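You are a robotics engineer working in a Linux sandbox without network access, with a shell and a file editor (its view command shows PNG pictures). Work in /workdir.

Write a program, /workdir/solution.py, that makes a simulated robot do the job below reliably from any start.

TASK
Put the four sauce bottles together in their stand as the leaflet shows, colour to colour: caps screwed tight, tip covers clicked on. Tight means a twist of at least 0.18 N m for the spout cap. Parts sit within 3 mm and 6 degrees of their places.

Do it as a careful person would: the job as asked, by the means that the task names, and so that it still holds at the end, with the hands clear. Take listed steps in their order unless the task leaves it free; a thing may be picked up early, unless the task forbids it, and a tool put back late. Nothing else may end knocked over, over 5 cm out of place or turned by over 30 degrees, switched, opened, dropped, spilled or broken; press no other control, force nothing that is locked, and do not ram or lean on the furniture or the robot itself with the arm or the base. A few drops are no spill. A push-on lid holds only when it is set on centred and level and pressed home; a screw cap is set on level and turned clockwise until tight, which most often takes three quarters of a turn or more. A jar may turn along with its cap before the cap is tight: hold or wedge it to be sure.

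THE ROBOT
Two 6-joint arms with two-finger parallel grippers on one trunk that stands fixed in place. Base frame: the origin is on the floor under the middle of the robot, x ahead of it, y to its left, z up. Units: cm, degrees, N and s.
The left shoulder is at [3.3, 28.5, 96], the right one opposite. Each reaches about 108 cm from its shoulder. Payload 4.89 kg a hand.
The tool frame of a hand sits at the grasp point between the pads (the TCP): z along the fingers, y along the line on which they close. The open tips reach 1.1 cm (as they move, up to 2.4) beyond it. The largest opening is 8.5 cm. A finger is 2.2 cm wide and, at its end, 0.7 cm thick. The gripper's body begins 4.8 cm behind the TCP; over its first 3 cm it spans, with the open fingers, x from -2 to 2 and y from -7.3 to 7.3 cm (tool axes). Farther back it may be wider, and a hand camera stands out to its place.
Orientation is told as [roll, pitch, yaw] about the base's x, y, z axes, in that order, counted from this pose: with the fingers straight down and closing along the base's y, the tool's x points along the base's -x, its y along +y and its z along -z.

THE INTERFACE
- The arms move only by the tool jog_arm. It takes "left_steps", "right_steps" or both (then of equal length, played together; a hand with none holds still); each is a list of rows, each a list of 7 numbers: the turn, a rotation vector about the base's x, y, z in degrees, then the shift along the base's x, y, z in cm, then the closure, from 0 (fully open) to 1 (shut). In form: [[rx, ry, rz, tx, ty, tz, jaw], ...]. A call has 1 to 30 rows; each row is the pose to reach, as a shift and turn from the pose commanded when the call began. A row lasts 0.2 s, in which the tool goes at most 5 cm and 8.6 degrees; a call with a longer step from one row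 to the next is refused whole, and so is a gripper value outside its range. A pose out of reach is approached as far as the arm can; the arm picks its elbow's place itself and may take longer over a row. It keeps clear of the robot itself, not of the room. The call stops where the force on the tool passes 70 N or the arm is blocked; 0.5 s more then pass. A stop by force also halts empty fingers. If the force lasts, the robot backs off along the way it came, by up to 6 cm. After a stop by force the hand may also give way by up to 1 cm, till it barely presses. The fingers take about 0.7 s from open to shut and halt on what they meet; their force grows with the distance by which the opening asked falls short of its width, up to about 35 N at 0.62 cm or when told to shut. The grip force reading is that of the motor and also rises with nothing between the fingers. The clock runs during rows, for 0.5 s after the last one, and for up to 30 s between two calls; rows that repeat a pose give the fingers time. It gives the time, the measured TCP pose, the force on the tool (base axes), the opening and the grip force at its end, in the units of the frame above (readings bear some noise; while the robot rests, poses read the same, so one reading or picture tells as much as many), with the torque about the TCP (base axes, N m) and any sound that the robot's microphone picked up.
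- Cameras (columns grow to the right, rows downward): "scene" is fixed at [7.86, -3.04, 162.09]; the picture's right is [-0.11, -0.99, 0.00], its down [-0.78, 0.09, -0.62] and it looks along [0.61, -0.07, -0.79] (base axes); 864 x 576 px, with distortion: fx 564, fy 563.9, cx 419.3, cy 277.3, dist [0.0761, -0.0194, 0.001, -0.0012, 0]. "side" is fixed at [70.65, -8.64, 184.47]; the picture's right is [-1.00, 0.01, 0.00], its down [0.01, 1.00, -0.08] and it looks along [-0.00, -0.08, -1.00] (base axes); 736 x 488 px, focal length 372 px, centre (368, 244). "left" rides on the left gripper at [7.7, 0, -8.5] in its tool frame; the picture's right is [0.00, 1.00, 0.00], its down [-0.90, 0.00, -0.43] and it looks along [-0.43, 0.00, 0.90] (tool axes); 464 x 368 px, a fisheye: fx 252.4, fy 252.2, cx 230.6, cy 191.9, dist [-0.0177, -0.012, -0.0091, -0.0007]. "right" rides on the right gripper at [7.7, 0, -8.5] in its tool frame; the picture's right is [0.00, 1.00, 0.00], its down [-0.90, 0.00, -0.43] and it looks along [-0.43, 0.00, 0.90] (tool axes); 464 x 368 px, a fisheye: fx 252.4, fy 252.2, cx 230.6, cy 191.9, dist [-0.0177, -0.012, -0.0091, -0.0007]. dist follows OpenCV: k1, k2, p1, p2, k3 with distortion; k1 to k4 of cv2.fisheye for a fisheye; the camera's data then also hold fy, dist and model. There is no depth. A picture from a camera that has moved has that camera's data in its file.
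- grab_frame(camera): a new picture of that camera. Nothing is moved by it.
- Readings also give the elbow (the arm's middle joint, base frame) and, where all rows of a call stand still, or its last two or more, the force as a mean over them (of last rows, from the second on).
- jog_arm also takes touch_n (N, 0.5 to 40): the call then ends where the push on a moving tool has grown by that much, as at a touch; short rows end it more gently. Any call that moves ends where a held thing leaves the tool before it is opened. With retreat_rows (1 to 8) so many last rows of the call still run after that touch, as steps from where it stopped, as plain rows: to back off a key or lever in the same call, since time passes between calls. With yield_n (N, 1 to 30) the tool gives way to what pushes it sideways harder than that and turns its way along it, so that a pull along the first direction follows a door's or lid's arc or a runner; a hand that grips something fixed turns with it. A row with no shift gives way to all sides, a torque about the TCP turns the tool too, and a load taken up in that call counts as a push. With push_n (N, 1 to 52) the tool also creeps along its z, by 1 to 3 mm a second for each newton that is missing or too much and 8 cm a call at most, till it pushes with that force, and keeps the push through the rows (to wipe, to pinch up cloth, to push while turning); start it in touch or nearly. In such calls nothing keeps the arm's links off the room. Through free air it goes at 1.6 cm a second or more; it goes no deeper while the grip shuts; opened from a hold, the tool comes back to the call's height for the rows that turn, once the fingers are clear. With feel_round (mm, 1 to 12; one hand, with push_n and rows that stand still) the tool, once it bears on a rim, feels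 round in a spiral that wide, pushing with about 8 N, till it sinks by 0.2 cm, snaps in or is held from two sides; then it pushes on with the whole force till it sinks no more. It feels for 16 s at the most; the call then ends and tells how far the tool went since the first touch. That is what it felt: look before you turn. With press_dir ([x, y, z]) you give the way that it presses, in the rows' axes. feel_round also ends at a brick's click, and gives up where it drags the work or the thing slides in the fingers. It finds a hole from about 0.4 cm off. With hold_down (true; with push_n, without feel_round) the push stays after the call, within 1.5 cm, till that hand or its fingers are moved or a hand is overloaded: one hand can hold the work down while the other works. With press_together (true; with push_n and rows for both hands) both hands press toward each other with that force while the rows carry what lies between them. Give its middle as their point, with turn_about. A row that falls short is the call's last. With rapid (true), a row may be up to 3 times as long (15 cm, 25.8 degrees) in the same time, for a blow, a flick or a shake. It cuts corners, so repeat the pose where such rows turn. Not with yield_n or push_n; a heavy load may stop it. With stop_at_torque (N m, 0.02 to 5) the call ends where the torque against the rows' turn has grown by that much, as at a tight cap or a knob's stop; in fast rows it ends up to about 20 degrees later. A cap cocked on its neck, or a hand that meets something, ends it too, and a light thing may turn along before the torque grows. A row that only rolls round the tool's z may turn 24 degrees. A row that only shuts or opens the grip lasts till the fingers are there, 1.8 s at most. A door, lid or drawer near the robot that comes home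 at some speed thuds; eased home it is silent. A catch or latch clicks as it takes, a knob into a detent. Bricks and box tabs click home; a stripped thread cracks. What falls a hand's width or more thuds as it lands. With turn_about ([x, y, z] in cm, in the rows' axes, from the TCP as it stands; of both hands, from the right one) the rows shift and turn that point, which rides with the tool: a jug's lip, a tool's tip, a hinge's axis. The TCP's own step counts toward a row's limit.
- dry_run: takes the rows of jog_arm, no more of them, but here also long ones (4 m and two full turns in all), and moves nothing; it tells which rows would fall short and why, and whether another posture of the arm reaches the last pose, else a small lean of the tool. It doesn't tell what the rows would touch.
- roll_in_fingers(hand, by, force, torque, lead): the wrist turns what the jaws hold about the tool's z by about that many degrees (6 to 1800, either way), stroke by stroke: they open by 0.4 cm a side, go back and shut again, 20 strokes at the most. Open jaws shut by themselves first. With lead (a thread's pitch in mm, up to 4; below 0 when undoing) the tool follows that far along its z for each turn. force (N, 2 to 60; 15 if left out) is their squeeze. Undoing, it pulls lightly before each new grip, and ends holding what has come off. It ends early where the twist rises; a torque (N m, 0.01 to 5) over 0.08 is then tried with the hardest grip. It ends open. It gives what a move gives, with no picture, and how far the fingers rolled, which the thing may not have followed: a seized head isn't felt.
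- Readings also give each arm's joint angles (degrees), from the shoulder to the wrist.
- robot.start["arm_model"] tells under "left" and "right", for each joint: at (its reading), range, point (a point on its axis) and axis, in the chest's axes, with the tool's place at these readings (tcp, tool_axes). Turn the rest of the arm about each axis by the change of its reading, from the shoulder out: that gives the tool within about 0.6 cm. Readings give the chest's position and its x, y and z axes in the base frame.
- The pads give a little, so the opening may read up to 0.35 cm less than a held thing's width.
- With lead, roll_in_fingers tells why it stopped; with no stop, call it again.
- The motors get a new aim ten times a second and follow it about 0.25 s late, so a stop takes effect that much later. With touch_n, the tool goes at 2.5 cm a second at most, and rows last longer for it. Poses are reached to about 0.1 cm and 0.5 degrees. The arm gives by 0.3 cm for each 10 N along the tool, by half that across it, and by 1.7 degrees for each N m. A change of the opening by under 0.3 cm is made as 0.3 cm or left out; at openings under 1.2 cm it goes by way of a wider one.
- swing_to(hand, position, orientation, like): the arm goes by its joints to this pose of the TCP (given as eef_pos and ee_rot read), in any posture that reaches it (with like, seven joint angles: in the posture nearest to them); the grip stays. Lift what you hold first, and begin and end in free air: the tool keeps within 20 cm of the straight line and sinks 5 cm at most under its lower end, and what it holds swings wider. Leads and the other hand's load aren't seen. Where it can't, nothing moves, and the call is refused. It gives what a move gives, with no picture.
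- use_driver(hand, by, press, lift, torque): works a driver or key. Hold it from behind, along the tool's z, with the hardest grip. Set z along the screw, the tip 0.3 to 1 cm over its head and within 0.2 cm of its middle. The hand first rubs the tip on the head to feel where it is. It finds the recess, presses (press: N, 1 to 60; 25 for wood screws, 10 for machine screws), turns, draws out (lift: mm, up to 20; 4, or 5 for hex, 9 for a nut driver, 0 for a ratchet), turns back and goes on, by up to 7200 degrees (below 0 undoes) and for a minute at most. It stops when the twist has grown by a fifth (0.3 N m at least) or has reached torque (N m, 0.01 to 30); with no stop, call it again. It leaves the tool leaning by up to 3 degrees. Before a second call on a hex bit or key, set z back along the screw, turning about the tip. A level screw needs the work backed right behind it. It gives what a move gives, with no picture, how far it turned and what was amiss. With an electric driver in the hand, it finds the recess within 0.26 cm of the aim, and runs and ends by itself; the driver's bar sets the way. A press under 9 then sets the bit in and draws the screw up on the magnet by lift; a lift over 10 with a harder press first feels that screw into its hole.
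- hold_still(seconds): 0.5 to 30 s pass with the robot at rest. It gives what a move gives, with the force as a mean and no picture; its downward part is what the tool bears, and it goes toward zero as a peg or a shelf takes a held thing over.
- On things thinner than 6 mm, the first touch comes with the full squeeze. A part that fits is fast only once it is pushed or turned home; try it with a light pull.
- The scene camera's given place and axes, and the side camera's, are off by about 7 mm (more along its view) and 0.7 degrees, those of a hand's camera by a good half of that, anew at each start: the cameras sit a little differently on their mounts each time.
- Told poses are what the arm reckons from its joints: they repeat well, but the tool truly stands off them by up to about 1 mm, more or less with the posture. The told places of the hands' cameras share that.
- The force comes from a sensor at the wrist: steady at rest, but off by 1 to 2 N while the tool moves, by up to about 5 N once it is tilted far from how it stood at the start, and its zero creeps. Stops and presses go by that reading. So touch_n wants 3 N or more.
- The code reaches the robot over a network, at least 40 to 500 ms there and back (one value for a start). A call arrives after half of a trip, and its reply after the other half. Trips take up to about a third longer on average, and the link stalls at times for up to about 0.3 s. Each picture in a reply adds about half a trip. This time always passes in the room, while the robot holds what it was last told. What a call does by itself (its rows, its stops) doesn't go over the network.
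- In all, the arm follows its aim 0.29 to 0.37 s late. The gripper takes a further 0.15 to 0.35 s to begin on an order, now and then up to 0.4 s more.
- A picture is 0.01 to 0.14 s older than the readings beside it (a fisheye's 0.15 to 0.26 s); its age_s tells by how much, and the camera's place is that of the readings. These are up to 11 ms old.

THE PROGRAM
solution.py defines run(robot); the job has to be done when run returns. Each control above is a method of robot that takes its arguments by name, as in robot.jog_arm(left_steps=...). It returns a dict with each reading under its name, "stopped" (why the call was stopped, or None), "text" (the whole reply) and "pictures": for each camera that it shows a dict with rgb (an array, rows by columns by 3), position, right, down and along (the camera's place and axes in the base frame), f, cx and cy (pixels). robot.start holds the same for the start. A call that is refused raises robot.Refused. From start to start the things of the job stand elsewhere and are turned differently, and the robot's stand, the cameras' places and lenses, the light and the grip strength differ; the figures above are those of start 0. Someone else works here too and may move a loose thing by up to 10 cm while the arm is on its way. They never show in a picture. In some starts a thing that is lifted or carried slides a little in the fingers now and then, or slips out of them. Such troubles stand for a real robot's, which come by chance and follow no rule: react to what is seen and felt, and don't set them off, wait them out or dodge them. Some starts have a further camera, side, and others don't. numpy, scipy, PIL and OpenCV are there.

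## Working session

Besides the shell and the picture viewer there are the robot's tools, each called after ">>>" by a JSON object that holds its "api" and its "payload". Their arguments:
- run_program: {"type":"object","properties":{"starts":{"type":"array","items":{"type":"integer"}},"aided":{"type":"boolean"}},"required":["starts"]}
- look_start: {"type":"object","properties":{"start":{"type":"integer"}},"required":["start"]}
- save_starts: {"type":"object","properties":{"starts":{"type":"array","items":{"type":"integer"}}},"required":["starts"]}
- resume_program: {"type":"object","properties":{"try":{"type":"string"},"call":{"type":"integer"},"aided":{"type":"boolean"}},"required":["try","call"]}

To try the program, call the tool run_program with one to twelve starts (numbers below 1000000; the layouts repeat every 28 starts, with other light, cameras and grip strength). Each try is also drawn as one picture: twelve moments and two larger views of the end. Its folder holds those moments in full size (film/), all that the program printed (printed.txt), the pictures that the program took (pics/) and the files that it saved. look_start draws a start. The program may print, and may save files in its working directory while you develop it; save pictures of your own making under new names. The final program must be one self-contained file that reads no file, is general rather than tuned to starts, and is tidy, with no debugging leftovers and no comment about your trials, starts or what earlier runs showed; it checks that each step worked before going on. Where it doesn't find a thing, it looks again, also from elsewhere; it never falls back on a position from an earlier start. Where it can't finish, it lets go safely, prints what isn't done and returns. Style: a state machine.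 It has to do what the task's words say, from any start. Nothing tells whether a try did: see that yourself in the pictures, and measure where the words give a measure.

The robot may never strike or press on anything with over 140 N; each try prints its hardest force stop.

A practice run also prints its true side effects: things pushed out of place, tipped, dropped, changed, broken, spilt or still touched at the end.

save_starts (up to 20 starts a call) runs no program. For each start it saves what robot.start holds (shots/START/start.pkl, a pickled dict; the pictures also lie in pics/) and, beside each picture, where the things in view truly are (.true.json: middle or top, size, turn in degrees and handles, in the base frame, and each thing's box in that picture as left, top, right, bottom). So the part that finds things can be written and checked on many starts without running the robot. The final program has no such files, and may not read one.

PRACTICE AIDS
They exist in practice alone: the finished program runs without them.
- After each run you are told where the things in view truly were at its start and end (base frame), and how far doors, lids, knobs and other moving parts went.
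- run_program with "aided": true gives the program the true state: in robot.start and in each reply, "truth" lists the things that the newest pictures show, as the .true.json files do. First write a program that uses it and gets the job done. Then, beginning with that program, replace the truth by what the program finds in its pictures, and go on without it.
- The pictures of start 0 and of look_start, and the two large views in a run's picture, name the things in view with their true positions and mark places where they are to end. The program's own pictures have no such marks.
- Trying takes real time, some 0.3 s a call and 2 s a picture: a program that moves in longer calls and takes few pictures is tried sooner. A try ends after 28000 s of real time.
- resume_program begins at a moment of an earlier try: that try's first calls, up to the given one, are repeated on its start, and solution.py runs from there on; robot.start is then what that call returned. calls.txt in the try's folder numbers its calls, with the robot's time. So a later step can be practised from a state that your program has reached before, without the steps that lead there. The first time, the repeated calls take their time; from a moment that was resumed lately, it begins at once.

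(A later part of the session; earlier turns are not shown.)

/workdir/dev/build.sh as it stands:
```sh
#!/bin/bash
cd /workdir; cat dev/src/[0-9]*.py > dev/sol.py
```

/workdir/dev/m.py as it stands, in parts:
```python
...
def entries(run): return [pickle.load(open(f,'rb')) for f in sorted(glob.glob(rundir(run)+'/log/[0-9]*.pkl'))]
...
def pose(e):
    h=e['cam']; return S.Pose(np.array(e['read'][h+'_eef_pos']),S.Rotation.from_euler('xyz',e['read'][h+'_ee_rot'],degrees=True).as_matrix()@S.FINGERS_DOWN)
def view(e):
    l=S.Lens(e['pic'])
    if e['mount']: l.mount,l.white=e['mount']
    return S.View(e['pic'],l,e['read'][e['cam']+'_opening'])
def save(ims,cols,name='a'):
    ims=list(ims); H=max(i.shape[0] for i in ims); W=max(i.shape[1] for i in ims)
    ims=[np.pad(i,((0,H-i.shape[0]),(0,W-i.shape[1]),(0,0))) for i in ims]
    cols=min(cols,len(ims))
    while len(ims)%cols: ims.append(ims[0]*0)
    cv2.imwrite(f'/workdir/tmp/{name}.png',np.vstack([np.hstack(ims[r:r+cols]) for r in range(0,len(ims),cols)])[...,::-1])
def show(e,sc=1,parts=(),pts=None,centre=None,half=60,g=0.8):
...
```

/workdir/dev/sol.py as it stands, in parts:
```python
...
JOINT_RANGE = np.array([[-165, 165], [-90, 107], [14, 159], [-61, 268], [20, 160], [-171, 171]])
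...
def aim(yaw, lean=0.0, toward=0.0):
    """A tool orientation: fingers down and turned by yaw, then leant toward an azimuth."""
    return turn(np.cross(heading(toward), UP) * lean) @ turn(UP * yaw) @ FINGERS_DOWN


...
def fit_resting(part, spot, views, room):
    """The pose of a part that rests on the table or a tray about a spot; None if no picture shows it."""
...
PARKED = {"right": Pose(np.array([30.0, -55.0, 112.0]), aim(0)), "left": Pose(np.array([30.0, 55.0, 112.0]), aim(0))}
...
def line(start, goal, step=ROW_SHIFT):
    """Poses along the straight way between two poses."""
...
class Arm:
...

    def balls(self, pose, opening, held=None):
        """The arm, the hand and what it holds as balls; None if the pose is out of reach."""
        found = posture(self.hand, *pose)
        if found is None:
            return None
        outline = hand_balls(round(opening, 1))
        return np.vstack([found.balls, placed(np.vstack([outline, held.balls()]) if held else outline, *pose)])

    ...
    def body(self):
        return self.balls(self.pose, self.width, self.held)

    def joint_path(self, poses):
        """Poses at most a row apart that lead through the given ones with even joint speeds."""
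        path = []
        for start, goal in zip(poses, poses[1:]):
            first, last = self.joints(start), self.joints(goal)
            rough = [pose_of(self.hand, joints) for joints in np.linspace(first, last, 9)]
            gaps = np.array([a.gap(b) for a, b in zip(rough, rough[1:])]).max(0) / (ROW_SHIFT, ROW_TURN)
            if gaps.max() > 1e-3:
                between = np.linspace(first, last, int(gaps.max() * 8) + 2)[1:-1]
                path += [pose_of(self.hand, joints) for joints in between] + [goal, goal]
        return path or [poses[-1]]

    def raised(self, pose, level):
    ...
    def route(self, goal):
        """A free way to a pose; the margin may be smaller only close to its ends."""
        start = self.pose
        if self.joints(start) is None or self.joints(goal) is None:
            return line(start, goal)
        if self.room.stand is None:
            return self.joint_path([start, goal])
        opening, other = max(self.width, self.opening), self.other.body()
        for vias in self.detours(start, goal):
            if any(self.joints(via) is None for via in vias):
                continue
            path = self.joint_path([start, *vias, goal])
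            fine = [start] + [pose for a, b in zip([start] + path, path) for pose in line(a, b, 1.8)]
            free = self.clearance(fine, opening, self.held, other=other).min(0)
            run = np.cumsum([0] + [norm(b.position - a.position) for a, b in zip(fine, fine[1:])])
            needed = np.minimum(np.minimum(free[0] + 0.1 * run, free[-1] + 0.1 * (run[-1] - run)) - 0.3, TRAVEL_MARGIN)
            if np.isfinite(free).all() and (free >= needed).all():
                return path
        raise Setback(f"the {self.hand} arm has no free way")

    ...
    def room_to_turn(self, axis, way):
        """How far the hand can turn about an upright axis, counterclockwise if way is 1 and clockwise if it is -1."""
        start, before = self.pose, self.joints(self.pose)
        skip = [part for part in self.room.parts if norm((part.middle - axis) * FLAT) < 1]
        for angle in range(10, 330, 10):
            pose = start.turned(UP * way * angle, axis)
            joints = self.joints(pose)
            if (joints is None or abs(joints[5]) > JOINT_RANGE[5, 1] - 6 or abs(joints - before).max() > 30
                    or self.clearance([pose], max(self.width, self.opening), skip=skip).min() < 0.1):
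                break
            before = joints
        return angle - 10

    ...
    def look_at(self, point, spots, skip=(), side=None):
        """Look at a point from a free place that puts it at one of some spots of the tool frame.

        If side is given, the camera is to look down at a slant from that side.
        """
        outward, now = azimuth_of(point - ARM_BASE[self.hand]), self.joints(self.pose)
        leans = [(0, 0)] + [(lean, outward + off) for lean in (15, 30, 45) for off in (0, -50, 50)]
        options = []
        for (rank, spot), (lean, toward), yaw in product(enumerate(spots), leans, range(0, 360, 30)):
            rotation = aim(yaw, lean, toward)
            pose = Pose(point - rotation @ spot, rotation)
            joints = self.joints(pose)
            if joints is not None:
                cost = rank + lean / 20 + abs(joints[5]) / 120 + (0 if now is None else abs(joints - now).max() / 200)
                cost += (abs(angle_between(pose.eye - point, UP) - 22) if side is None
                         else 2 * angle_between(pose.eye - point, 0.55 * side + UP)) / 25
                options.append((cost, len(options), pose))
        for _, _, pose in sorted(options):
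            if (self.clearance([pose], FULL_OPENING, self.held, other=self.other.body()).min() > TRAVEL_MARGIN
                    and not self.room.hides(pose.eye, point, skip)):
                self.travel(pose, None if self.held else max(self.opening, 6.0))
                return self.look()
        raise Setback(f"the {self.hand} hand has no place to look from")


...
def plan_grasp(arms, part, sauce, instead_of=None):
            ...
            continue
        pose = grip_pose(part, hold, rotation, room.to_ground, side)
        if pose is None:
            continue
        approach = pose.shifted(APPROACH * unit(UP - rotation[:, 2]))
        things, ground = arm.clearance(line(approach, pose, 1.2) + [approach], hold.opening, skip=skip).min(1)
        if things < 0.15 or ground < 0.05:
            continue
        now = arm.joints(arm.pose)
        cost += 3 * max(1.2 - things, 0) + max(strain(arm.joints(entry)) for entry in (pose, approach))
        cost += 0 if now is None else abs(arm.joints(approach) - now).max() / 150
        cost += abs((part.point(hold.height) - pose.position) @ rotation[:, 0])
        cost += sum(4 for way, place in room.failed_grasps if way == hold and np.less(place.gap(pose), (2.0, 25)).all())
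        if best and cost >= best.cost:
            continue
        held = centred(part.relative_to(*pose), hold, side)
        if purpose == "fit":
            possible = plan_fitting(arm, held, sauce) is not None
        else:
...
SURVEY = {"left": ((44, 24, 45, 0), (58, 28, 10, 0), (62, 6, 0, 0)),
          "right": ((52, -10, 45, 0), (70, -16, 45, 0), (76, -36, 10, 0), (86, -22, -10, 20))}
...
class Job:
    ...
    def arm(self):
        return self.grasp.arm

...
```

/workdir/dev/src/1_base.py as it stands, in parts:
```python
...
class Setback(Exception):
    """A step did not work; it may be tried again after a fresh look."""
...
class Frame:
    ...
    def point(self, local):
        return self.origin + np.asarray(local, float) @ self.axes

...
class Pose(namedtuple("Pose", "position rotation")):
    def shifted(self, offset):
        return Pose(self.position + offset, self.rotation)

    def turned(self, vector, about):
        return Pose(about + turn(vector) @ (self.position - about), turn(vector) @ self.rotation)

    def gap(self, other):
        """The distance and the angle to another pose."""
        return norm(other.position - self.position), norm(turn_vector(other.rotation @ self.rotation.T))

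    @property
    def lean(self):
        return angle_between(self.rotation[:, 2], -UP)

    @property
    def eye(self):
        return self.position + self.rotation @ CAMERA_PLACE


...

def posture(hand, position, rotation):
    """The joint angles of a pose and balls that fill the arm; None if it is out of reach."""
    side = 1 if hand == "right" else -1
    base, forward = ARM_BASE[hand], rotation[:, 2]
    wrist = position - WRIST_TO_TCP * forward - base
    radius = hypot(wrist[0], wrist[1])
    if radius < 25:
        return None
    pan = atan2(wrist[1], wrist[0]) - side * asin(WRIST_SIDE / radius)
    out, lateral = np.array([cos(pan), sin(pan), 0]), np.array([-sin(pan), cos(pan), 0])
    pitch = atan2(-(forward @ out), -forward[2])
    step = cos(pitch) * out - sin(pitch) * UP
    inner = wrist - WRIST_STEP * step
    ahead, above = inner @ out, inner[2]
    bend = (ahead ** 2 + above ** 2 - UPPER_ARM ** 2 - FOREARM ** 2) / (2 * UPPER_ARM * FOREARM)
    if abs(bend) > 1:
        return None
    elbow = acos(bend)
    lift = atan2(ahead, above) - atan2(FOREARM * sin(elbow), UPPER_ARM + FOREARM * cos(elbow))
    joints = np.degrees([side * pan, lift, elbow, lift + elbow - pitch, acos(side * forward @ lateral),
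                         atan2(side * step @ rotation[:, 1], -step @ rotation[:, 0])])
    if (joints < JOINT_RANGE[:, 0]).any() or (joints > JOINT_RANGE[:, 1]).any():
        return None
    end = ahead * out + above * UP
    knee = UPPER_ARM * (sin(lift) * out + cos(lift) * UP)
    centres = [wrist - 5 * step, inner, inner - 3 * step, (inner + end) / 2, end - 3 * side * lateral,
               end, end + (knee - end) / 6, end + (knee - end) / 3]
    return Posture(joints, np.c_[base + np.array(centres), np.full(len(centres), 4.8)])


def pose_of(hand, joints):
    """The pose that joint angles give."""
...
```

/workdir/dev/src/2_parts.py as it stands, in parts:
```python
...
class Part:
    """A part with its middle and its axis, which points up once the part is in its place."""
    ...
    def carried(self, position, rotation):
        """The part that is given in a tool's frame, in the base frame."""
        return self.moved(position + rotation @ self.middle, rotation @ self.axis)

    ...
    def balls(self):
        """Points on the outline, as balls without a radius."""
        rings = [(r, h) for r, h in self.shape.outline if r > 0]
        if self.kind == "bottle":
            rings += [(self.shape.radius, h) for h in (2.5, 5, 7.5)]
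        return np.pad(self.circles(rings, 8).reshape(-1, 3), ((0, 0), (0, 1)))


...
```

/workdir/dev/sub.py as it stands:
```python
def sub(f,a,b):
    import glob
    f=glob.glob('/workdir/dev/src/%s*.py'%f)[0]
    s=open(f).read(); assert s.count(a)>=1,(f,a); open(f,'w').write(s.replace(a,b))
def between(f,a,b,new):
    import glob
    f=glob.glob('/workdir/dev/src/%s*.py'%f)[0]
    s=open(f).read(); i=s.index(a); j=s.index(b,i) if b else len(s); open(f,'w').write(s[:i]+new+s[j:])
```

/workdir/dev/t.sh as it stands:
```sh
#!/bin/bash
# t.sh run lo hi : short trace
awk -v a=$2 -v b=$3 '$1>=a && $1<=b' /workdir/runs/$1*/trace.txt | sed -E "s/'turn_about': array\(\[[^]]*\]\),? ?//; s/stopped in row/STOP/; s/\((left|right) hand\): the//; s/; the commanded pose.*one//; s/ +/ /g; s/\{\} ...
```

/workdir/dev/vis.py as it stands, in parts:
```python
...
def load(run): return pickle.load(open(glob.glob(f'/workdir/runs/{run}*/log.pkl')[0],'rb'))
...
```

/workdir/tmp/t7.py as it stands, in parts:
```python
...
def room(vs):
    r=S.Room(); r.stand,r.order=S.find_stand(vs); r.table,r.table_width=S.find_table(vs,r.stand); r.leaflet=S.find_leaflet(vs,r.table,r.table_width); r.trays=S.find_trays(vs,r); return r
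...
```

```bash
cd /workdir/dev; ./t.sh 042_start58 66 72 230; ./t.sh 042_start58 80 84 230; ./t.sh 042_start58 176 183 230; ./t.sh 042_start58 196 201 230; echo; ./t.sh 042_start56 155 160 230; echo; ./t.sh 042_start65 350 356 230
```

```text
66 pick_up r 2 [-0.05 0.09 0.17 -0.03 -0.08 0. 0.36] -> [61.45, 4.55, 90.52] [0.2, 0.4, 30.0] F [0.7, -0.6, -0.7] T [0.08, 0.09, 0.05] w 5.52 t 126.5
67 pick_up r 4 [ 0.03 -0.45 -0.33 0.04 0.06 -4.49 0.36] {'touch_n': 6.0} -> [61.56, 4.58, 86.03] [0.0, 0.0, 29.5] F [0.3, -1.2, -0.7] T [0.17, 0.02, 0.04] w 5.52 t 129.2
68 pick_up r 3 [0. 0. 0. 0. 0. 0. 1.] -> [61.56, 4.58, 86.06] [-0.1, 0.0, 29.5] F [0.3, -1.1, 0.1] T [0.14, 0.01, 0.04] w 3.41 t 131.1
69 pick_up r 4 [ 0. 0. 0. -0. 0. 4.5 1. ] -> [61.55, 4.6, 90.5] [0.0, 0.1, 29.5] F [0.4, -0.7, -1.2] T [0.08, 0.05, 0.01] w 3.41 t 132.6
70 bring r 17 [ 0.06 -0.08 17.5 15.06 2.84 1.83 1. ] -> [65.58, 5.89, 102.28] [0.0, 0.0, 33.4] F [0.3, -0.9, -0.6] T [0.11, 0.01, 0.05] w 0.0 STOP 7 held thing left the tool ['heard: thud'] t 134.6
71 recover r 3 [0. 0. 0. 0. 0. 0. 1.] -> [65.59, 5.89, 102.25] [0.0, -0.1, 33.4] F [0.5, -0.7, -1.4] T [0.1, 0.05, 0.03] w 0.0 t 135.9
72 search r 3 [-0.05 0.09 -3.4 0.01 0.01 -1.05 0.3 ] -> [65.57, 5.88, 101.25] [0.0, 0.0, 30.1] F [1.1, -0.3, -0.9] T [0.03, 0.14, 0.04] w 6.0 t 137.2
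80 pick_up r 4 [-0.09 0.05 -0.23 -0.03 -0.05 -4.5 0.36] {'touch_n': 6.0} -> [61.36, 4.54, 86.03] [0.0, -0.1, 59.8] F [1.0, -0.5, 0.1] T [0.07, 0.15, 0.04] w 5.47 t 151.1
81 pick_up r 3 [0. 0. 0. 0. 0. 0. 1.] -> [61.36, 4.54, 86.05] [0.0, -0.1, 59.8] F [1.1, -0.6, -0.1] T [0.07, 0.15, 0.04] w 3.36 t 153.5
82 pick_up r 4 [ 0. 0. 0. -0. -0. 4.5 1. ] -> [61.35, 4.55, 90.5] [0.0, -0.1, 59.8] F [0.8, 0.2, -0.8] T [-0.03, 0.11, 0.02] w 3.36 t 155.0
83 bring r 18 [ -0.08 0.06 -12.8 15.26 2.89 1.83 1. ] -> [65.69, 5.81, 102.25] [0.0, -0.1, 56.9] F [0.4, -0.9, -0.2] T [0.11, 0.01, 0.04] w 0.0 STOP 7 held thing left the tool ['heard: thud'] t 157.1
84 recover r 3 [0. 0. 0. 0. 0. 0. 1.] -> [65.69, 5.81, 102.25] [0.0, -0.1, 56.9] F [-0.1, -0.8, -0.6] T [0.09, -0.04, 0.03] w 0.0 t 158.4
176 pick_up r 17 [-0.25 0.29 74.67 0.66 0.39 -1.21 0.81] -> [44.97, 23.48, 80.46] [0.2, 0.0, 134.8] F [-0.5, -0.5, 0.3] T [0.07, -0.08, 0.06] w 1.61 t 344.1
177 pick_up picture right
178 pick_up r 5 [ 0.14 -0.14 -0.13 0.04 0.02 -4.53 0.81] {'touch_n': 6.0} -> [45.0, 23.53, 75.98] [0.2, 0.0, 134.8] F [0.6, -0.8, -0.6] T [0.11, 0.05, 0.03] w 1.61 t 347.0
179 pick_up r 3 [0. 0. 0. 0. 0. 0. 1.] -> [45.0, 23.53, 76.01] [0.3, 0.0, 134.8] F [0.8, -0.7, 0.0] T [0.11, 0.1, 0.04] w 0.77 t 348.8
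180 pick_up r 4 [0. 0. 0. 0.01 0.01 4.5 1. ] -> [45.08, 23.52, 80.43] [0.2, 0.0, 134.8] F [0.9, -0.7, -1.4] T [0.11, 0.12, 0.02] w 0.0 STOP 4 held thing left the tool t 350.2
181 recover r 3 [0. 0. 0. 0. 0. 0. 1.] -> [45.08, 23.52, 80.41] [0.2, 0.0, 134.8] F [0.8, -0.6, -1.4] T [0.09, 0.1, 0.02] w 0.0 t 351.6
182 recover r 3 [0. 0. 0. 0. 0. 0. 0.86] -> [45.08, 23.52, 80.41] [0.2, 0.0, 134.8] F [0.8, -0.9, -1.0] T [0.14, 0.11, 0.03] w 1.2 t 353.5
183 recover r 4 [0. 0. 0. 0.01 0.01 4.5 0.86] -> [45.09, 23.54, 84.89] [0.2, 0.0, 134.8] F [0.3, -0.5, -1.1] T [0.06, 0.03, 0.03] w 1.2 t 355.0
196 pick_up r 17 [-0.31 -0.15 74.77 -2.04 -2.04 -1.15 0.81] -> [50.14, 22.26, 80.48] [0.0, -0.1, 134.7] F [0.4, -0.3, 0.3] T [0.02, 0.05, 0.07] w 1.61 t 396.2
197 pick_up picture right
198 pick_up r 5 [-0.07 -0.07 -0.03 -0.03 -0.03 -4.55 0.81] {'touch_n': 6.0} -> [50.09, 22.26, 75.94] [0.0, -0.1, 134.7] F [0.4, 0.3, -0.6] T [-0.06, 0.03, 0.06] w 1.61 t 399.2
199 pick_up r 3 [0. 0. 0. 0. 0. 0. 1.] -> [50.09, 22.26, 75.94] [-0.1, -0.1, 134.7] F [0.2, 0.3, -0.2] T [-0.05, 0.03, 0.06] w 0.77 t 400.9
200 pick_up r 4 [ 0. 0. 0. -0. -0.01 4.5 1. ] -> [50.05, 22.22, 80.38] [0.0, -0.1, 134.7] F [0.2, -0.5, -1.0] T [0.04, 0.01, 0.02] w 0.0 STOP 4 held thing left the tool ['heard: thud'] t 402.6
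201 recover r 3 [0. 0. 0. 0. 0. 0. 1.] -> [50.06, 22.22, 80.36] [0.0, -0.1, 134.7] F [0.1, -0.6, -0.8] T [0.06, 0.01, 0.02] w 0.0 t 403.9

155 pick_up picture right
156 pick_up r 5 [-0.07 0.07 0.39 0.01 -0. -4.55 0.81] {'touch_n': 6.0} -> [45.01, 3.2, 75.86] [0.0, 0.1, -45.2] F [-0.1, 0.0, -0.1] T [0.0, -0.02, 0.02] w 1.57 t 304.7
157 pick_up r 3 [0. 0. 0. 0. 0. 0. 1.] -> [45.01, 3.2, 75.86] [0.0, 0.1, -45.2] F [0.1, 0.0, -0.1] T [-0.01, 0.0, 0.03] w 0.77 t 306.4
158 pick_up r 4 [ 0. 0. 0. 0. -0. 4.5 1. ] -> [45.02, 3.22, 80.38] [0.0, 0.1, -45.2] F [-0.4, 0.2, -0.9] T [-0.05, -0.04, 0.0] w 0.77 t 308.0
159 bring r 19 [ -0. -0.11 89.97 29.88 -13.76 12.15 1. ] -> [53.3, 1.5, 91.34] [0.0, 0.5, -22.0] F [-0.4, -0.2, -0.2] T [0.01, -0.05, 0.01] w 0.0 STOP 8 held thing left the tool ['heard: thud'] t 310.3
160 recover r 3 [0. 0. 0. 0. 0. 0. 1.] -> [53.31, 1.49, 91.33] [0.0, 0.3, -22.2] F [-0.4, 0.0, -0.2] T [-0.01, -0.05, 0.01] w 0.0 t 311.7

350 pick_up picture right
351 pick_up r 5 [ 0.05 0.19 -0.28 -0.91 0.19 -4.45 0.33] {'touch_n': 6.0} -> [79.07, -29.01, 76.07] [0.0, 22.4, -13.6] F [0.3, 0.5, 0.7] T [-0.08, -0.02, 0.02] w 5.67 t 751.8
352 pick_up r 3 [0. 0. 0. 0. 0. 0. 1.] -> [79.08, -29.01, 76.08] [0.0, 22.4, -13.6] F [0.3, 0.2, 0.7] T [-0.03, -0.01, 0.01] w 4.47 t 753.8
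353 pick_up r 4 [ 0. 0. 0. 0.85 -0.21 4.41 1. ] -> [79.95, -29.22, 80.43] [0.0, 22.4, -13.6] F [0.0, 0.1, -0.2] T [-0.04, -0.02, -0.04] w 4.47 t 755.4
354 set_aside r 20 [ -9.18 -77.01 11.46 3.59 8.85 -0.43 1. ] -> [80.05, -29.26, 86.91] [0.0, 22.1, -13.6] F [-0.3, 0.5, -0.1] T [-0.09, -0.05, 0.01] w 2.61 STOP 4 held thing left the tool t 756.6
355 recover r 3 [0. 0. 0. 0. 0. 0. 1.] -> [80.07, -29.25, 86.91] [0.1, 22.1, -13.6] F [-0.3, 0.3, 0.1] T [-0.08, -0.05, -0.01] w 0.0 ['heard: thud'] t 758.0
356 recover r 3 [0. 0. 0. 0. 0. 0. 0.86] -> [80.07, -29.25, 86.91] [0.1, 22.1, -13.6] F [-0.2, 0.3, 0.1] T [-0.08, -0.04, 0.0] w 1.2 t 759.8
```

```bash
cd /workdir/dev; python -c "import scipy,numpy,cv2;print(scipy.__version__,numpy.__version__,cv2.__version__)"; cat z.py; grep -n 'cover' -A12 ../runs/042_start64/printed.txt | cut -c1-130 | head -60
```

```text
1.16.1 2.3.5 4.12.0
"z.py run n... : zoom on the job's part, with the colour mask beside it"
from m import *
run=sys.argv[1]; ims=[]
for n in map(int,sys.argv[2:]):
    e=entry(run,n); v=view(e); p=e['held'].carried(*pose(e)) if e['held'] else e['room'].fitted.get((e['kind'],e['sauce']),e['part'])
    half=int(np.clip(1.5*p.shape.size/v.scale(p.middle)+10,30,110)); sc=300/half/2
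    ims.append(show(e,sc,[p],centre=p.middle,half=half))
    if p.colour in v.colours:
        e2=dict(e,pic=dict(e['pic'],rgb=(v.colours[p.colour][...,None]*160+v.open[...,None]*60*np.ones(3)).astype('u1'))); ims.append(show(e2,sc,centre=p.middle,half=half))
save(ims,6)
49:[647] brown cover t=1546.7
50-    647 [ 96.84 -36.76  72.66] tilt 90 az 158 right fit 0 lean 38
51-    665 [ 82.84 -25.56  73.26] tilt 90 az 39 right move 0 lean 0
52-    680 [ 82.84 -25.49  73.26] tilt 90 az -140 right fit 0 lean 45
53-    697 [ 82.9  -25.57  73.26] tilt 90 az 41 right move 0 lean 0
54-    712 [ 83.31 -25.66  73.26] tilt 90 az -155 right fit 0 lean 45
55-    729 [ 83.31 -25.21  73.26] tilt 90 az 39 right move 0 lean 0
56-    744 [ 82.87 -25.81  73.26] tilt 90 az -141 right fit 0 lean 45
57:Setback in bring: the brown cover is not seen between the fingers.
58-    765 [ 83.57 -25.53  73.26] tilt 90 az 179 right fit 0 lean 45
59-    782 [ 83.22 -25.29  73.26] tilt 90 az 36 right move 0 lean 0
60-    797 [ 82.94 -25.83  73.26] tilt 90 az -144 right fit 0 lean 45
61:[833] yellow cover t=2030.3
62-    833 [ 73.77 -32.32  72.66] tilt 90 az -62 right fit 0 lean 45
63-    855 [ 82.91 -25.5   73.26] tilt 90 az -2 right move 0 lean 0
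64-    869 [ 82.82 -25.65  73.26] tilt 90 az -142 right fit 0 lean 45
65:[901] red cover t=2223.0
66-    901 [ 78.62 -37.04  72.66] tilt 90 az -102 right fit 0 lean 45
67:Setback in set_on: the red cover does not go into its seat.
68-    980 [ 81.58 -25.47  73.26] tilt 90 az -3 right move 0 lean 0
69-    993 [ 81.39 -25.63  73.26] tilt 90 az -142 right fit 0 lean 45
70:[1040] green cover t=2505.7
71-    1040 [ 64.94 -24.4   72.66] tilt 90 az 56 right fit 0 lean 38
72:[1086] green cover t=2594.8
73-All four bottles are put together.
74-calls 1088 t 2603.8 cpu 309 setbacks 3
```

```bash
cd /workdir/dev; cat > /tmp/e1.py <<'E'
from sub import *
sub('1_','''def posture(hand, position, rotation):
    """The joint angles of a pose and balls that fill the arm; None if it is out of reach."""''','''def posture(hand, position, rotation, nearest=False):
    """The joint angles of a pose and balls that fill the arm; out of reach that is None, or the nearest posture."""''')
sub('1_','''    if radius < 25:
''','''    if radius < 25 and not nearest:
''')
sub('1_','''    if abs(bend) > 1:
        return None
    elbow = acos(bend)
''','''    elbow = acos(np.clip(bend, -1, 1))
''')
sub('1_','''    if (joints < JOINT_RANGE[:, 0]).any() or (joints > JOINT_RANGE[:, 1]).any():
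        return None
''','''    if nearest:
        joints = np.clip(joints, *(JOINT_RANGE + [0.01, -0.01]).T)
    elif (joints < JOINT_RANGE[:, 0]).any() or (joints > JOINT_RANGE[:, 1]).any():
        return None
''')
sub('1_','acos(np.clip(bend, -1, 1))','acos(max(-1.0, min(bend, 1.0)))')
sub('6_','''    @property
    def width(self):''','''    @property
    def stance(self):
        """The present posture, brought within the joint ranges that plans keep to."""
        return posture(self.hand, *self.pose, nearest=True)

    @property
    def width(self):''')
sub('6_','''    def balls(self, pose, opening, held=None):
        """The arm, the hand and what it holds as balls; None if the pose is out of reach."""
        found = posture(self.hand, *pose)
''','''    def balls(self, pose, opening, held=None, nearest=False):
        """The arm, the hand and what it holds as balls; None if the pose is out of reach."""
        found = posture(self.hand, *pose, nearest)
''')
sub('6_','return self.balls(self.pose, self.width, self.held)','return self.balls(self.pose, self.width, self.held, nearest=True)')
between('6_','        start = self.pose\n        if self.joints(start) is None','        opening, other = max','''        start = pose_of(self.hand, self.stance.joints)
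        lead_in = line(self.pose, start) if self.joints(self.pose) is None else []
        if self.joints(start) is None or self.joints(goal) is None:
            raise Setback(f"the {self.hand} arm does not reach its place")
        if self.room.stand is None:
            return lead_in + self.joint_path([start, goal])
''')
sub('6_','''                return path
        raise Setback(f"the {self.hand} arm has no free way")''','''                return lead_in + path
        raise Setback(f"the {self.hand} arm has no free way")''')
sub('6_','ARM_BASE[self.hand]), self.joints(self.pose)','ARM_BASE[self.hand]), self.stance.joints')
sub('6_','(0 if now is None else abs(joints - now).max() / 200)','abs(joints - now).max() / 200')
sub('6_','start, before = self.pose, self.joints(self.pose)','start, before = self.pose, self.stance.joints')
sub('7_','''        now = arm.joints(arm.pose)
''','')
sub('7_','cost += 0 if now is None else abs(arm.joints(approach) - now).max() / 150','cost += abs(arm.joints(approach) - arm.stance.joints).max() / 150')
E
PYTHONPATH=. python /tmp/e1.py; ./build.sh; cat > /tmp/c1.py <<'E'
from m import *
import itertools
# survey poses valid? start poses valid?
for h in S.HANDS:
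    for sh in S.SURVEY_SHIFTS:
        print(h,sh,[S.posture(h,np.array([x+sh[0],y+sh[1],107.]),S.aim(yaw,lean,yaw)) is not None for x,y,yaw,lean in S.SURVEY[h]])
    print(S.posture(h,*S.PARKED[h]))
for f in sorted(glob.glob('/workdir/shots/*/start.pkl'))[:60]:
    d=pickle.load(open(f,'rb'))
    for h in S.HANDS:
        p=np.array(d[h+'_eef_pos']); R=S.Rotation.from_euler('xyz',d[h+'_ee_rot'],degrees=True).as_matrix()@S.FINGERS_DOWN
        if p[2]<107: p=p+[-3,0,110-p[2]]
        if S.posture(h,p,R) is None: print(f,h,p)
    print(d['left_eef_pos'],d['right_eef_pos'],end=' ') if f.endswith('1/start.pkl') else 0
E
PYTHONPATH=. python /tmp/c1.py | cut -c1-300
```

```text
Traceback (most recent call last):
  File "/tmp/c1.py", line 1, in <module>
    from m import *
  File "/workdir/dev/m.py", line 1, in <module>
    import sys,pickle,cv2,numpy as np,glob,os
ModuleNotFoundError: No module named 'cv2'
```

```bash
cd /workdir/dev; cat > py <<'E'
#!/bin/bash
cd /workdir/dev; OMP_NUM_THREADS=1 PYTHONPATH=/workdir/dev:$PYTHONPATH exec python "$@"
E
chmod +x py; ./py /tmp/c1.py | cut -c1-250 | head -30; ./t.sh 042_start64 647 664 150; ./t.sh 042_start64 744 758 150
```

```text
right (0, 0) [True, True, True, True]
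right (-7, 0) [True, True, True, True]
right (-3, 5) [True, True, True, True]
right (-10, 3) [True, True, True, True]
Posture(joints=array([-57.85, -36.01, 117.47,  81.46,  90.  , -57.85]), balls=array([[ 27.34, -50.77, 136.2 ,   4.8 ],
       [ 24.68, -46.53, 136.2 ,   4.8 ],
       [ 23.08, -43.99, 136.2 ,   4.8 ],
       [ 19.01, -50.1 , 136.2 ,   4.8 ],
       [ 10.79, -55.26, 136.2 ,   4.8 ],
       [ 13.33, -53.67, 136.2 ,   4.8 ],
       [  9.89, -48.2 , 135.23,   4.8 ],
       [  6.46, -42.73, 134.26,   4.8 ]]))
left (0, 0) [True, True, True]
left (-7, 0) [True, True, True]
left (-3, 5) [True, True, True]
left (-10, 3) [True, True, True]
Posture(joints=array([-57.85, -36.01, 117.47,  81.46,  90.  , -57.85]), balls=array([[ 27.34,  50.77, 136.2 ,   4.8 ],
       [ 24.68,  46.53, 136.2 ,   4.8 ],
       [ 23.08,  43.99, 136.2 ,   4.8 ],
       [ 19.01,  50.1 , 136.2 ,   4.8 ],
       [ 10.79,  55.26, 136.2 ,   4.8 ],
       [ 13.33,  53.67, 136.2 ,   4.8 ],
       [  9.89,  48.2 , 135.23,   4.8 ],
       [  6.46,  42.73, 134.26,   4.8 ]]))
[56.76, 24.25, 100.57] [68.1, -19.22, 98.17] [52.9, 18.57, 103.38] [56.46, -26.25, 102.34] [61.0, 30.52, 104.42] [61.0, -26.59, 105.06] 
647 tighten r 5 [ 0. 0. 0. -3.98 -4.72 3.29 0.32] -> [72.1, -16.32, 83.08] [0.3, -62.0, 49.7] F [-0.3, -1.6, -2.8] T [0.46, -0.16, 0.05] w 5.85 t 1546
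648 find_part l 20 [ -0.25 0.1 -17.33 -8.32 53.39 23.65 0.33] -> [68.59, 42.66, 117.12] [-0.1, 0.0, 19.4] F [0.4, -0.5, -0.5] T [0.1, 0.05, -0.03] w 5
649 find_part l 20 [ 0.09 0.03 -17.67 -35.97 13. -3.26 0.33] -> [32.64, 55.62, 113.89] [0.0, 0.0, 1.3] F [0.6, 0.1, -0.4] T [0.01, 0.07, -0.01] w 5.66
650 find_part l 4 [ 0. 0. -1.3 -2.64 -0.62 -1.89 0.33] -> [29.94, 55.02, 111.97] [0.0, 0.1, 0.3] F [0.0, -0.3, -0.6] T [0.05, -0.02, -0.01] w 5.66 t 1
651 find_part r 20 [-42.98 29.34 3.73 25.49 -16.67 5.18 0.3 ] -> [97.58, -33.02, 88.25] [-2.8, -10.0, 55.8] F [0.9, -0.7, -1.7] T [0.13, 0.1, -0.02] w
652 find_part r 9 [-6.99 7.68 4.43 -0.29 -2.85 -7.59 0.3 ] -> [97.25, -35.79, 80.7] [-0.2, 0.2, 59.9] F [1.3, -0.1, -1.3] T [0.06, 0.2, -0.04] w 5.85 
653 find_part picture right
654 pick_up r 20 [ 13.61 -38.64 -78.35 -2.27 -0.23 -1.73 0.68] -> [95.04, -36.07, 78.95] [0.1, -37.8, -21.6] F [0.2, -0.5, -0.7] T [0.09, 0.0, 0.0] w 
655 pick_up picture right
656 pick_up r 11 [10.99 28.24 0.26 1.44 -0.33 0.21 0.68] -> [96.46, -36.41, 79.14] [-0.1, -7.4, -21.4] F [0.8, -0.5, -1.1] T [0.1, 0.11, 0.0] w 2.74 t
657 pick_up r 4 [ 0.06 -0.13 0.12 0.29 -0.1 -4.47 0.68] {'touch_n': 6.0} -> [96.77, -36.5, 74.71] [-0.1, -7.4, -21.4] F [0.7, -0.8, -1.0] T [0.14, 0.1
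658 pick_up r 3 [0. 0. 0. 0. 0. 0. 1.] -> [96.77, -36.5, 74.72] [-0.1, -7.4, -21.4] F [0.9, -0.7, -1.1] T [0.12, 0.14, -0.05] w 1.37 t 1581.4
659 pick_up r 4 [ 0. 0. 0. -0.27 0.11 4.49 1. ] -> [96.46, -36.43, 79.18] [-0.1, -7.4, -21.4] F [1.0, -0.3, -1.9] T [0.06, 0.13, -0.06] w 1.37 t 1583.
660 set_aside r 20 [ -0.1 -0.14 -119.88 -13.21 10.98 2.99 1. ] -> [83.25, -25.36, 82.17] [0.2, -7.5, -140.9] F [0.7, 0.1, -1.2] T [-0.05, 0.14, -0.04]
661 set_aside r 4 [ 0.15 0.12 -0.42 -0. -0.09 -2.3 1. ] -> [83.26, -25.5, 79.91] [0.1, -7.6, -141.4] F [1.0, 0.2, -0.9] T [-0.04, 0.15, -0.03] w 1.37 
662 set_aside r 8 [ 0. 0. 0. -0. -0. -3.3 1. ] {'touch_n': 4} -> [83.26, -25.47, 76.57] [0.1, -7.6, -141.4] F [1.4, 0.0, -0.8] T [0.0, 0.24, -0.06] w 
663 set_aside r 16 [ 0. 0. 0. -0. -0. -2.2 1. ] {'touch_n': 4} -> [83.25, -25.48, 75.31] [0.1, -7.6, -141.4] F [0.7, 0.1, -0.1] T [-0.01, 0.09, -0.01]
664 set_aside r 3 [0. 0. 0. 0. 0. 0. 0.68] -> [83.25, -25.48, 75.31] [0.1, -7.6, -141.4] F [0.9, 0.0, -0.7] T [0.01, 0.13, -0.02] w 2.7 t 1597.9
744 set_aside r 4 [ 0. 0. 0. -0.01 0. 4.5 0.68] -> [83.01, -25.64, 79.69] [0.2, 0.1, -140.9] F [0.7, -0.3, -2.5] T [0.07, 0.1, -0.04] w 2.77 t 1812.5
745 find_part r 20 [ -0.27 0.21 124.7 0.37 0.58 2.2 0.3 ] -> [83.38, -25.09, 81.9] [0.1, -0.3, -16.0] F [0.3, -0.6, -1.8] T [0.13, 0.03, -0.06] w 5.97
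746 find_part r 15 [-0.22 0.26 76. 0.22 0.39 -0.64 0.3 ] -> [83.57, -24.71, 81.29] [-0.1, 0.2, 59.8] F [0.8, -0.4, -1.5] T [0.08, 0.13, -0.02] w 5.97 
747 find_part picture right
748 pick_up r 14 [ 34.58 -29.48 -19.61 -2.77 -2.78 -1.89 0.68] -> [80.8, -27.47, 79.32] [-0.1, -44.9, 39.2] F [-0.2, -2.0, -2.7] T [0.46, -0.18, 0.1] 
749 pick_up picture right
750 pick_up r 2 [ 0.12 -0.03 0.83 0.03 -0. 0.09 0.68] -> [80.91, -27.42, 79.43] [-0.1, -44.9, 39.7] F [-0.7, -2.1, -2.5] T [0.44, -0.23, 0.07] w 2.77 
751 pick_up r 2 [ 0.12 -0.03 0.33 -0.08 -0.05 -0.02 0.68] -> [80.81, -27.46, 79.43] [-0.1, -44.9, 40.2] F [-0.6, -1.9, -2.7] T [0.45, -0.22, 0.05] w 2
752 pick_up r 5 [ 0.12 -0.03 -0.17 1.34 1.09 -4.18 0.68] {'touch_n': 6.0} -> [82.09, -26.41, 75.27] [0.1, -45.3, 40.1] F [-0.7, -1.9, -2.0] T [0.4, -0
753 pick_up r 3 [0. 0. 0. 0. 0. 0. 1.] -> [82.09, -26.41, 75.27] [0.1, -45.3, 40.1] F [-0.4, -1.7, -1.9] T [0.39, -0.21, 0.09] w 1.41 t 1834.8
754 pick_up r 4 [ 0. 0. 0. -1.32 -1.12 4.15 1. ] -> [80.83, -27.55, 79.39] [0.1, -45.3, 40.1] F [-0.9, -2.1, -3.0] T [0.46, -0.29, 0.04] w 1.41 t 1836
755 bring r 20 [ 65.03 62.47 -86.05 -20.03 16.06 12.79 1. ] -> [60.81, -11.44, 92.15] [37.4, 26.9, -73.2] F [-0.6, -2.0, -2.9] T [0.48, -0.24, 0.06] w
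756 bring r 9 [ 23.43 26.45 -33.12 -9.46 3.47 2.15 1. ] -> [51.3, -8.04, 94.33] [-0.3, 44.8, -130.3] F [-0.4, -2.3, -2.6] T [0.53, -0.18, 0.08] w 1.41
757 bring picture right
758 recover r 3 [0. 0. 0. 0. 0. 0. 1.] -> [51.3, -8.04, 94.33] [-0.2, 44.8, -130.3] F [-0.6, -2.6, -2.5] T [0.55, -0.19, 0.08] w 1.41 t 1846.5
```

```bash
cd /workdir/dev; grep picture ../runs/042_start64/trace.txt | awk '$1>646 {printf "%s:%s ", $1,$2}'; echo; ./t.sh 042_start64 683 696 130; cat > /tmp/c2.py <<'E'
from m import *
ims=[]
for e in entries('042_start64'):
    if 646<e['n']<830:
        p=e['held'].carried(*pose(e)) if e['held'] else e['part']
        v=view(e)
        ims.append(show(dict(e,tag=f"{e['n']} {e['state']}"),2,pts=[p.top],centre=p.middle,half=45))
save(ims,8)
E
./py /tmp/c2.py
```

```text
653:find_part 655:pick_up 668:find_part 670:pick_up 683:find_part 685:pick_up 700:find_part 702:pick_up 716:find_part 719:pick_up 731:find_part 734:pick_up 747:find_part 749:pick_up 757:bring 768:find_part 771:pick_up 785:find_part 787:pick_up 800:find_part 804:pick_up 811:bring 813:bring 815:bring 817:bring 819:bring 833:check_fit 835:find_part 838:pick_up 849:bring 857:find_part 859:pick_up 872:find_part 875:pick_up 882:bring 884:bring 901:check_fit 903:find_part 905:pick_up 914:bring 916:bring 919:bring 922:bring 924:bring 926:bring 928:bring 982:find_part 984:pick_up 996:find_part 999:pick_up 1007:bring 1009:bring 1011:bring 1013:bring 1015:bring 1040:check_fit 1042:find_part 1044:pick_up 1052:bring 1054:bring 1056:bring 1058:bring 1060:bring 1086:check_fit 
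683 find_part picture right
684 pick_up r 16 [ 15.72 -43. 37.87 -3.34 -1.66 -1.85 0.68] -> [80.81, -27.21, 79.44] [-0.1, -45.0, 40.0] F [-0.8, -1.6, -1.7] T [
685 pick_up picture right
686 pick_up r 12 [-24.14 28.7 0.44 1.81 1.43 0.32 0.68] -> [82.6, -25.83, 79.77] [0.0, -7.4, 40.5] F [-0.3, -0.1, -1.5] T [0.06, -
687 pick_up r 5 [ 0.06 -0.08 -0.09 0.24 0.24 -4.5 0.68] {'touch_n': 6.0} -> [82.78, -25.56, 75.22] [0.0, -7.4, 40.5] F [0.1, -0.2,
688 pick_up r 2 [ 0.06 -0.08 -0.09 0.06 -0.03 0.05 0.68] -> [82.89, -25.56, 75.33] [-0.2, -7.8, 40.1] F [0.2, -0.6, -1.4] T [0.14,
689 pick_up r 2 [-0.04 0.36 0.34 -0.05 -0.03 -0.06 0.68] -> [82.89, -25.63, 75.24] [0.5, -7.6, 40.5] F [0.3, -0.7, -1.8] T [0.15, 
690 pick_up r 3 [0. 0. 0. 0. 0. 0. 1.] -> [82.89, -25.62, 75.24] [0.5, -7.6, 40.5] F [0.3, -0.8, -1.7] T [0.16, 0.02, 0.0] w 1.37 
691 pick_up r 4 [ 0. 0. 0. -0.21 -0.21 4.49 1. ] -> [82.69, -25.88, 79.73] [0.5, -7.6, 40.5] F [0.3, -0.6, -2.2] T [0.14, 0.01, -0
692 set_aside r 20 [ -0.6 8.53 -124.9 0.56 0.3 2.26 1. ] -> [83.21, -25.48, 82.01] [-2.8, -1.0, -84.3] F [0.6, 0.0, -1.1] T [0.0, 
693 set_aside r 12 [ -7.35 -0.17 -55.01 0.03 0.04 -2.14 1. ] -> [83.26, -25.51, 79.86] [0.1, -7.8, -139.5] F [1.1, -0.5, -1.1] T [
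694 set_aside r 8 [ 0. 0. 0. -0. -0. -3.3 1. ] {'touch_n': 4} -> [83.23, -25.5, 76.59] [0.1, -7.8, -139.5] F [0.9, 0.5, -0.7] T [-
695 set_aside r 16 [ 0. 0. 0. -0. -0. -2.2 1. ] {'touch_n': 4} -> [83.27, -25.48, 75.21] [0.2, -7.8, -139.5] F [0.8, 0.2, -0.7] T 
696 set_aside r 3 [0. 0. 0. 0. 0. 0. 0.68] -> [83.27, -25.48, 75.21] [0.1, -7.8, -139.5] F [0.8, 0.1, -1.7] T [-0.04, 0.12, -0.05]
```

View /workdir/tmp/a.png

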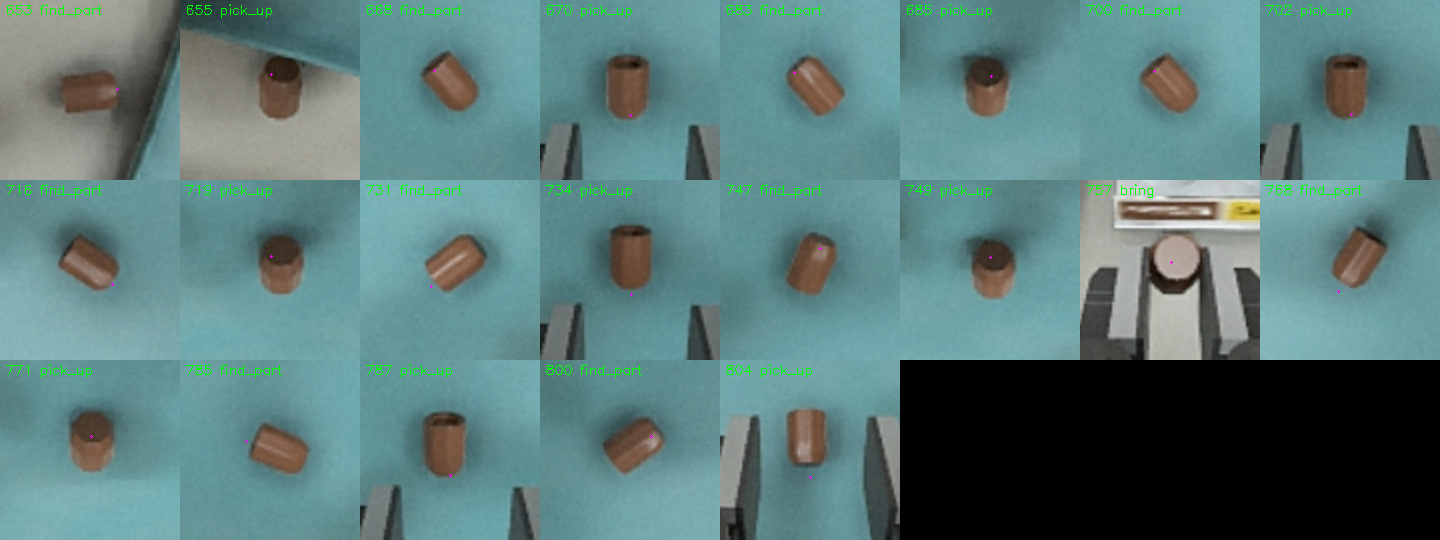

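```bash
cd /workdir/dev; ls -d ../runs/03[3-9]* ../runs/04* | while read d; do echo -n "$(basename $d):$(ls $d/log 2>/dev/null | grep -c '^[0-9]') "; done; echo; cat > /tmp/c3.py <<'E'
from m import *
from math import *
D=[]
for d in sorted(glob.glob('/workdir/runs/03[3-9]*')+glob.glob('/workdir/runs/04[02]*')):
    for f in sorted(glob.glob(d+'/log/[0-9]*.pkl')):
        try: e=pickle.load(open(f,'rb'))
        except Exception: continue
        if e['kind']=='cover' and e['state'] in('find_part','pick_up','bring','check_fit'):
            e['run']=os.path.basename(d); D.append(e)
pickle.dump(D,open('/workdir/tmp/covers.pkl','wb'))
from collections import Counter
print(Counter((e['state']) for e in D), Counter(e['run'] for e in D))
E
./py /tmp/c3.py
```

```text
033_start53:9 034_start0:0 035_start29:31 035_start31:23 035_start41:29 035_start51:17 036_start29:46 036_start31:32 036_start41:32 036_start51:32 037_start29:113 037_start31:115 037_start38:124 037_start42:129 038_start31:1 039_start31:3 040_start31:3 041_start56:1 041_start58:1 041_start60:1 041_start61:1 041_start62:1 041_start63:1 041_start64:1 041_start65:1 042_start56:47 042_start58:34 042_start60:115 042_start61:71 042_start62:107 042_start63:106 042_start64:118 042_start65:91 
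Counter({'find_part': 80, 'pick_up': 79, 'bring': 75, 'check_fit': 32}) Counter({'037_start38': 41, '042_start60': 32, '037_start42': 30, '042_start64': 30, '042_start63': 26, '037_start29': 22, '037_start31': 22, '042_start62': 22, '036_start29': 15, '036_start41': 8, '035_start29': 5, '035_start41': 5, '036_start31': 4, '036_start51': 4})
```

```bash
cd /workdir/dev; du -sh ../runs/042_start64/log ../runs/037_start42/log ../runs/042_start60/log; ls ../runs/042_start64/log | wc -l; ls -l ../runs/042_start64/log | tail -3; ls ../runs/042_start64/log | grep -v job | tail -1; df -h /workdir | tail -1
cat > /tmp/c4.py <<'E'
from m import *
from math import *
D=[e for e in pickle.load(open('/workdir/tmp/covers.pkl','rb')) if e['state'] in('find_part','pick_up')]
ims=[];out=[]
for i,e in enumerate(D):
    v=view(e); p=e['part']; room=e['room']
    p=S.Part(p.kind,p.colour,p.middle,p.axis)
    f=S.fit_resting(p,p.middle,[v],room)
    if not f: out.append(None); continue
    q=f.part; out.append(q)
    if e['state']=='find_part':
        im=show(dict(e,tag=f"{i}"),2,pts=[q.point(2.4)],centre=q.middle,half=30); ims.append(im)
pickle.dump(out,open('/workdir/tmp/coverfits.pkl','wb'))
save(ims,12)
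E
./py /tmp/c4.py
```

```text
135M	../runs/042_start64/log
146M	../runs/037_start42/log
131M	../runs/042_start60/log
144
-rw-r--r-- 1 agent agent  865221 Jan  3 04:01 job0901.pkl
-rw-r--r-- 1 agent agent  865404 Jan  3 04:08 job1040.pkl
-rw-r--r-- 1 agent agent  865412 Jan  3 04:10 job1086.pkl
0905.pkl
/dev/vda        252G  4.2G   78G   6% /
```

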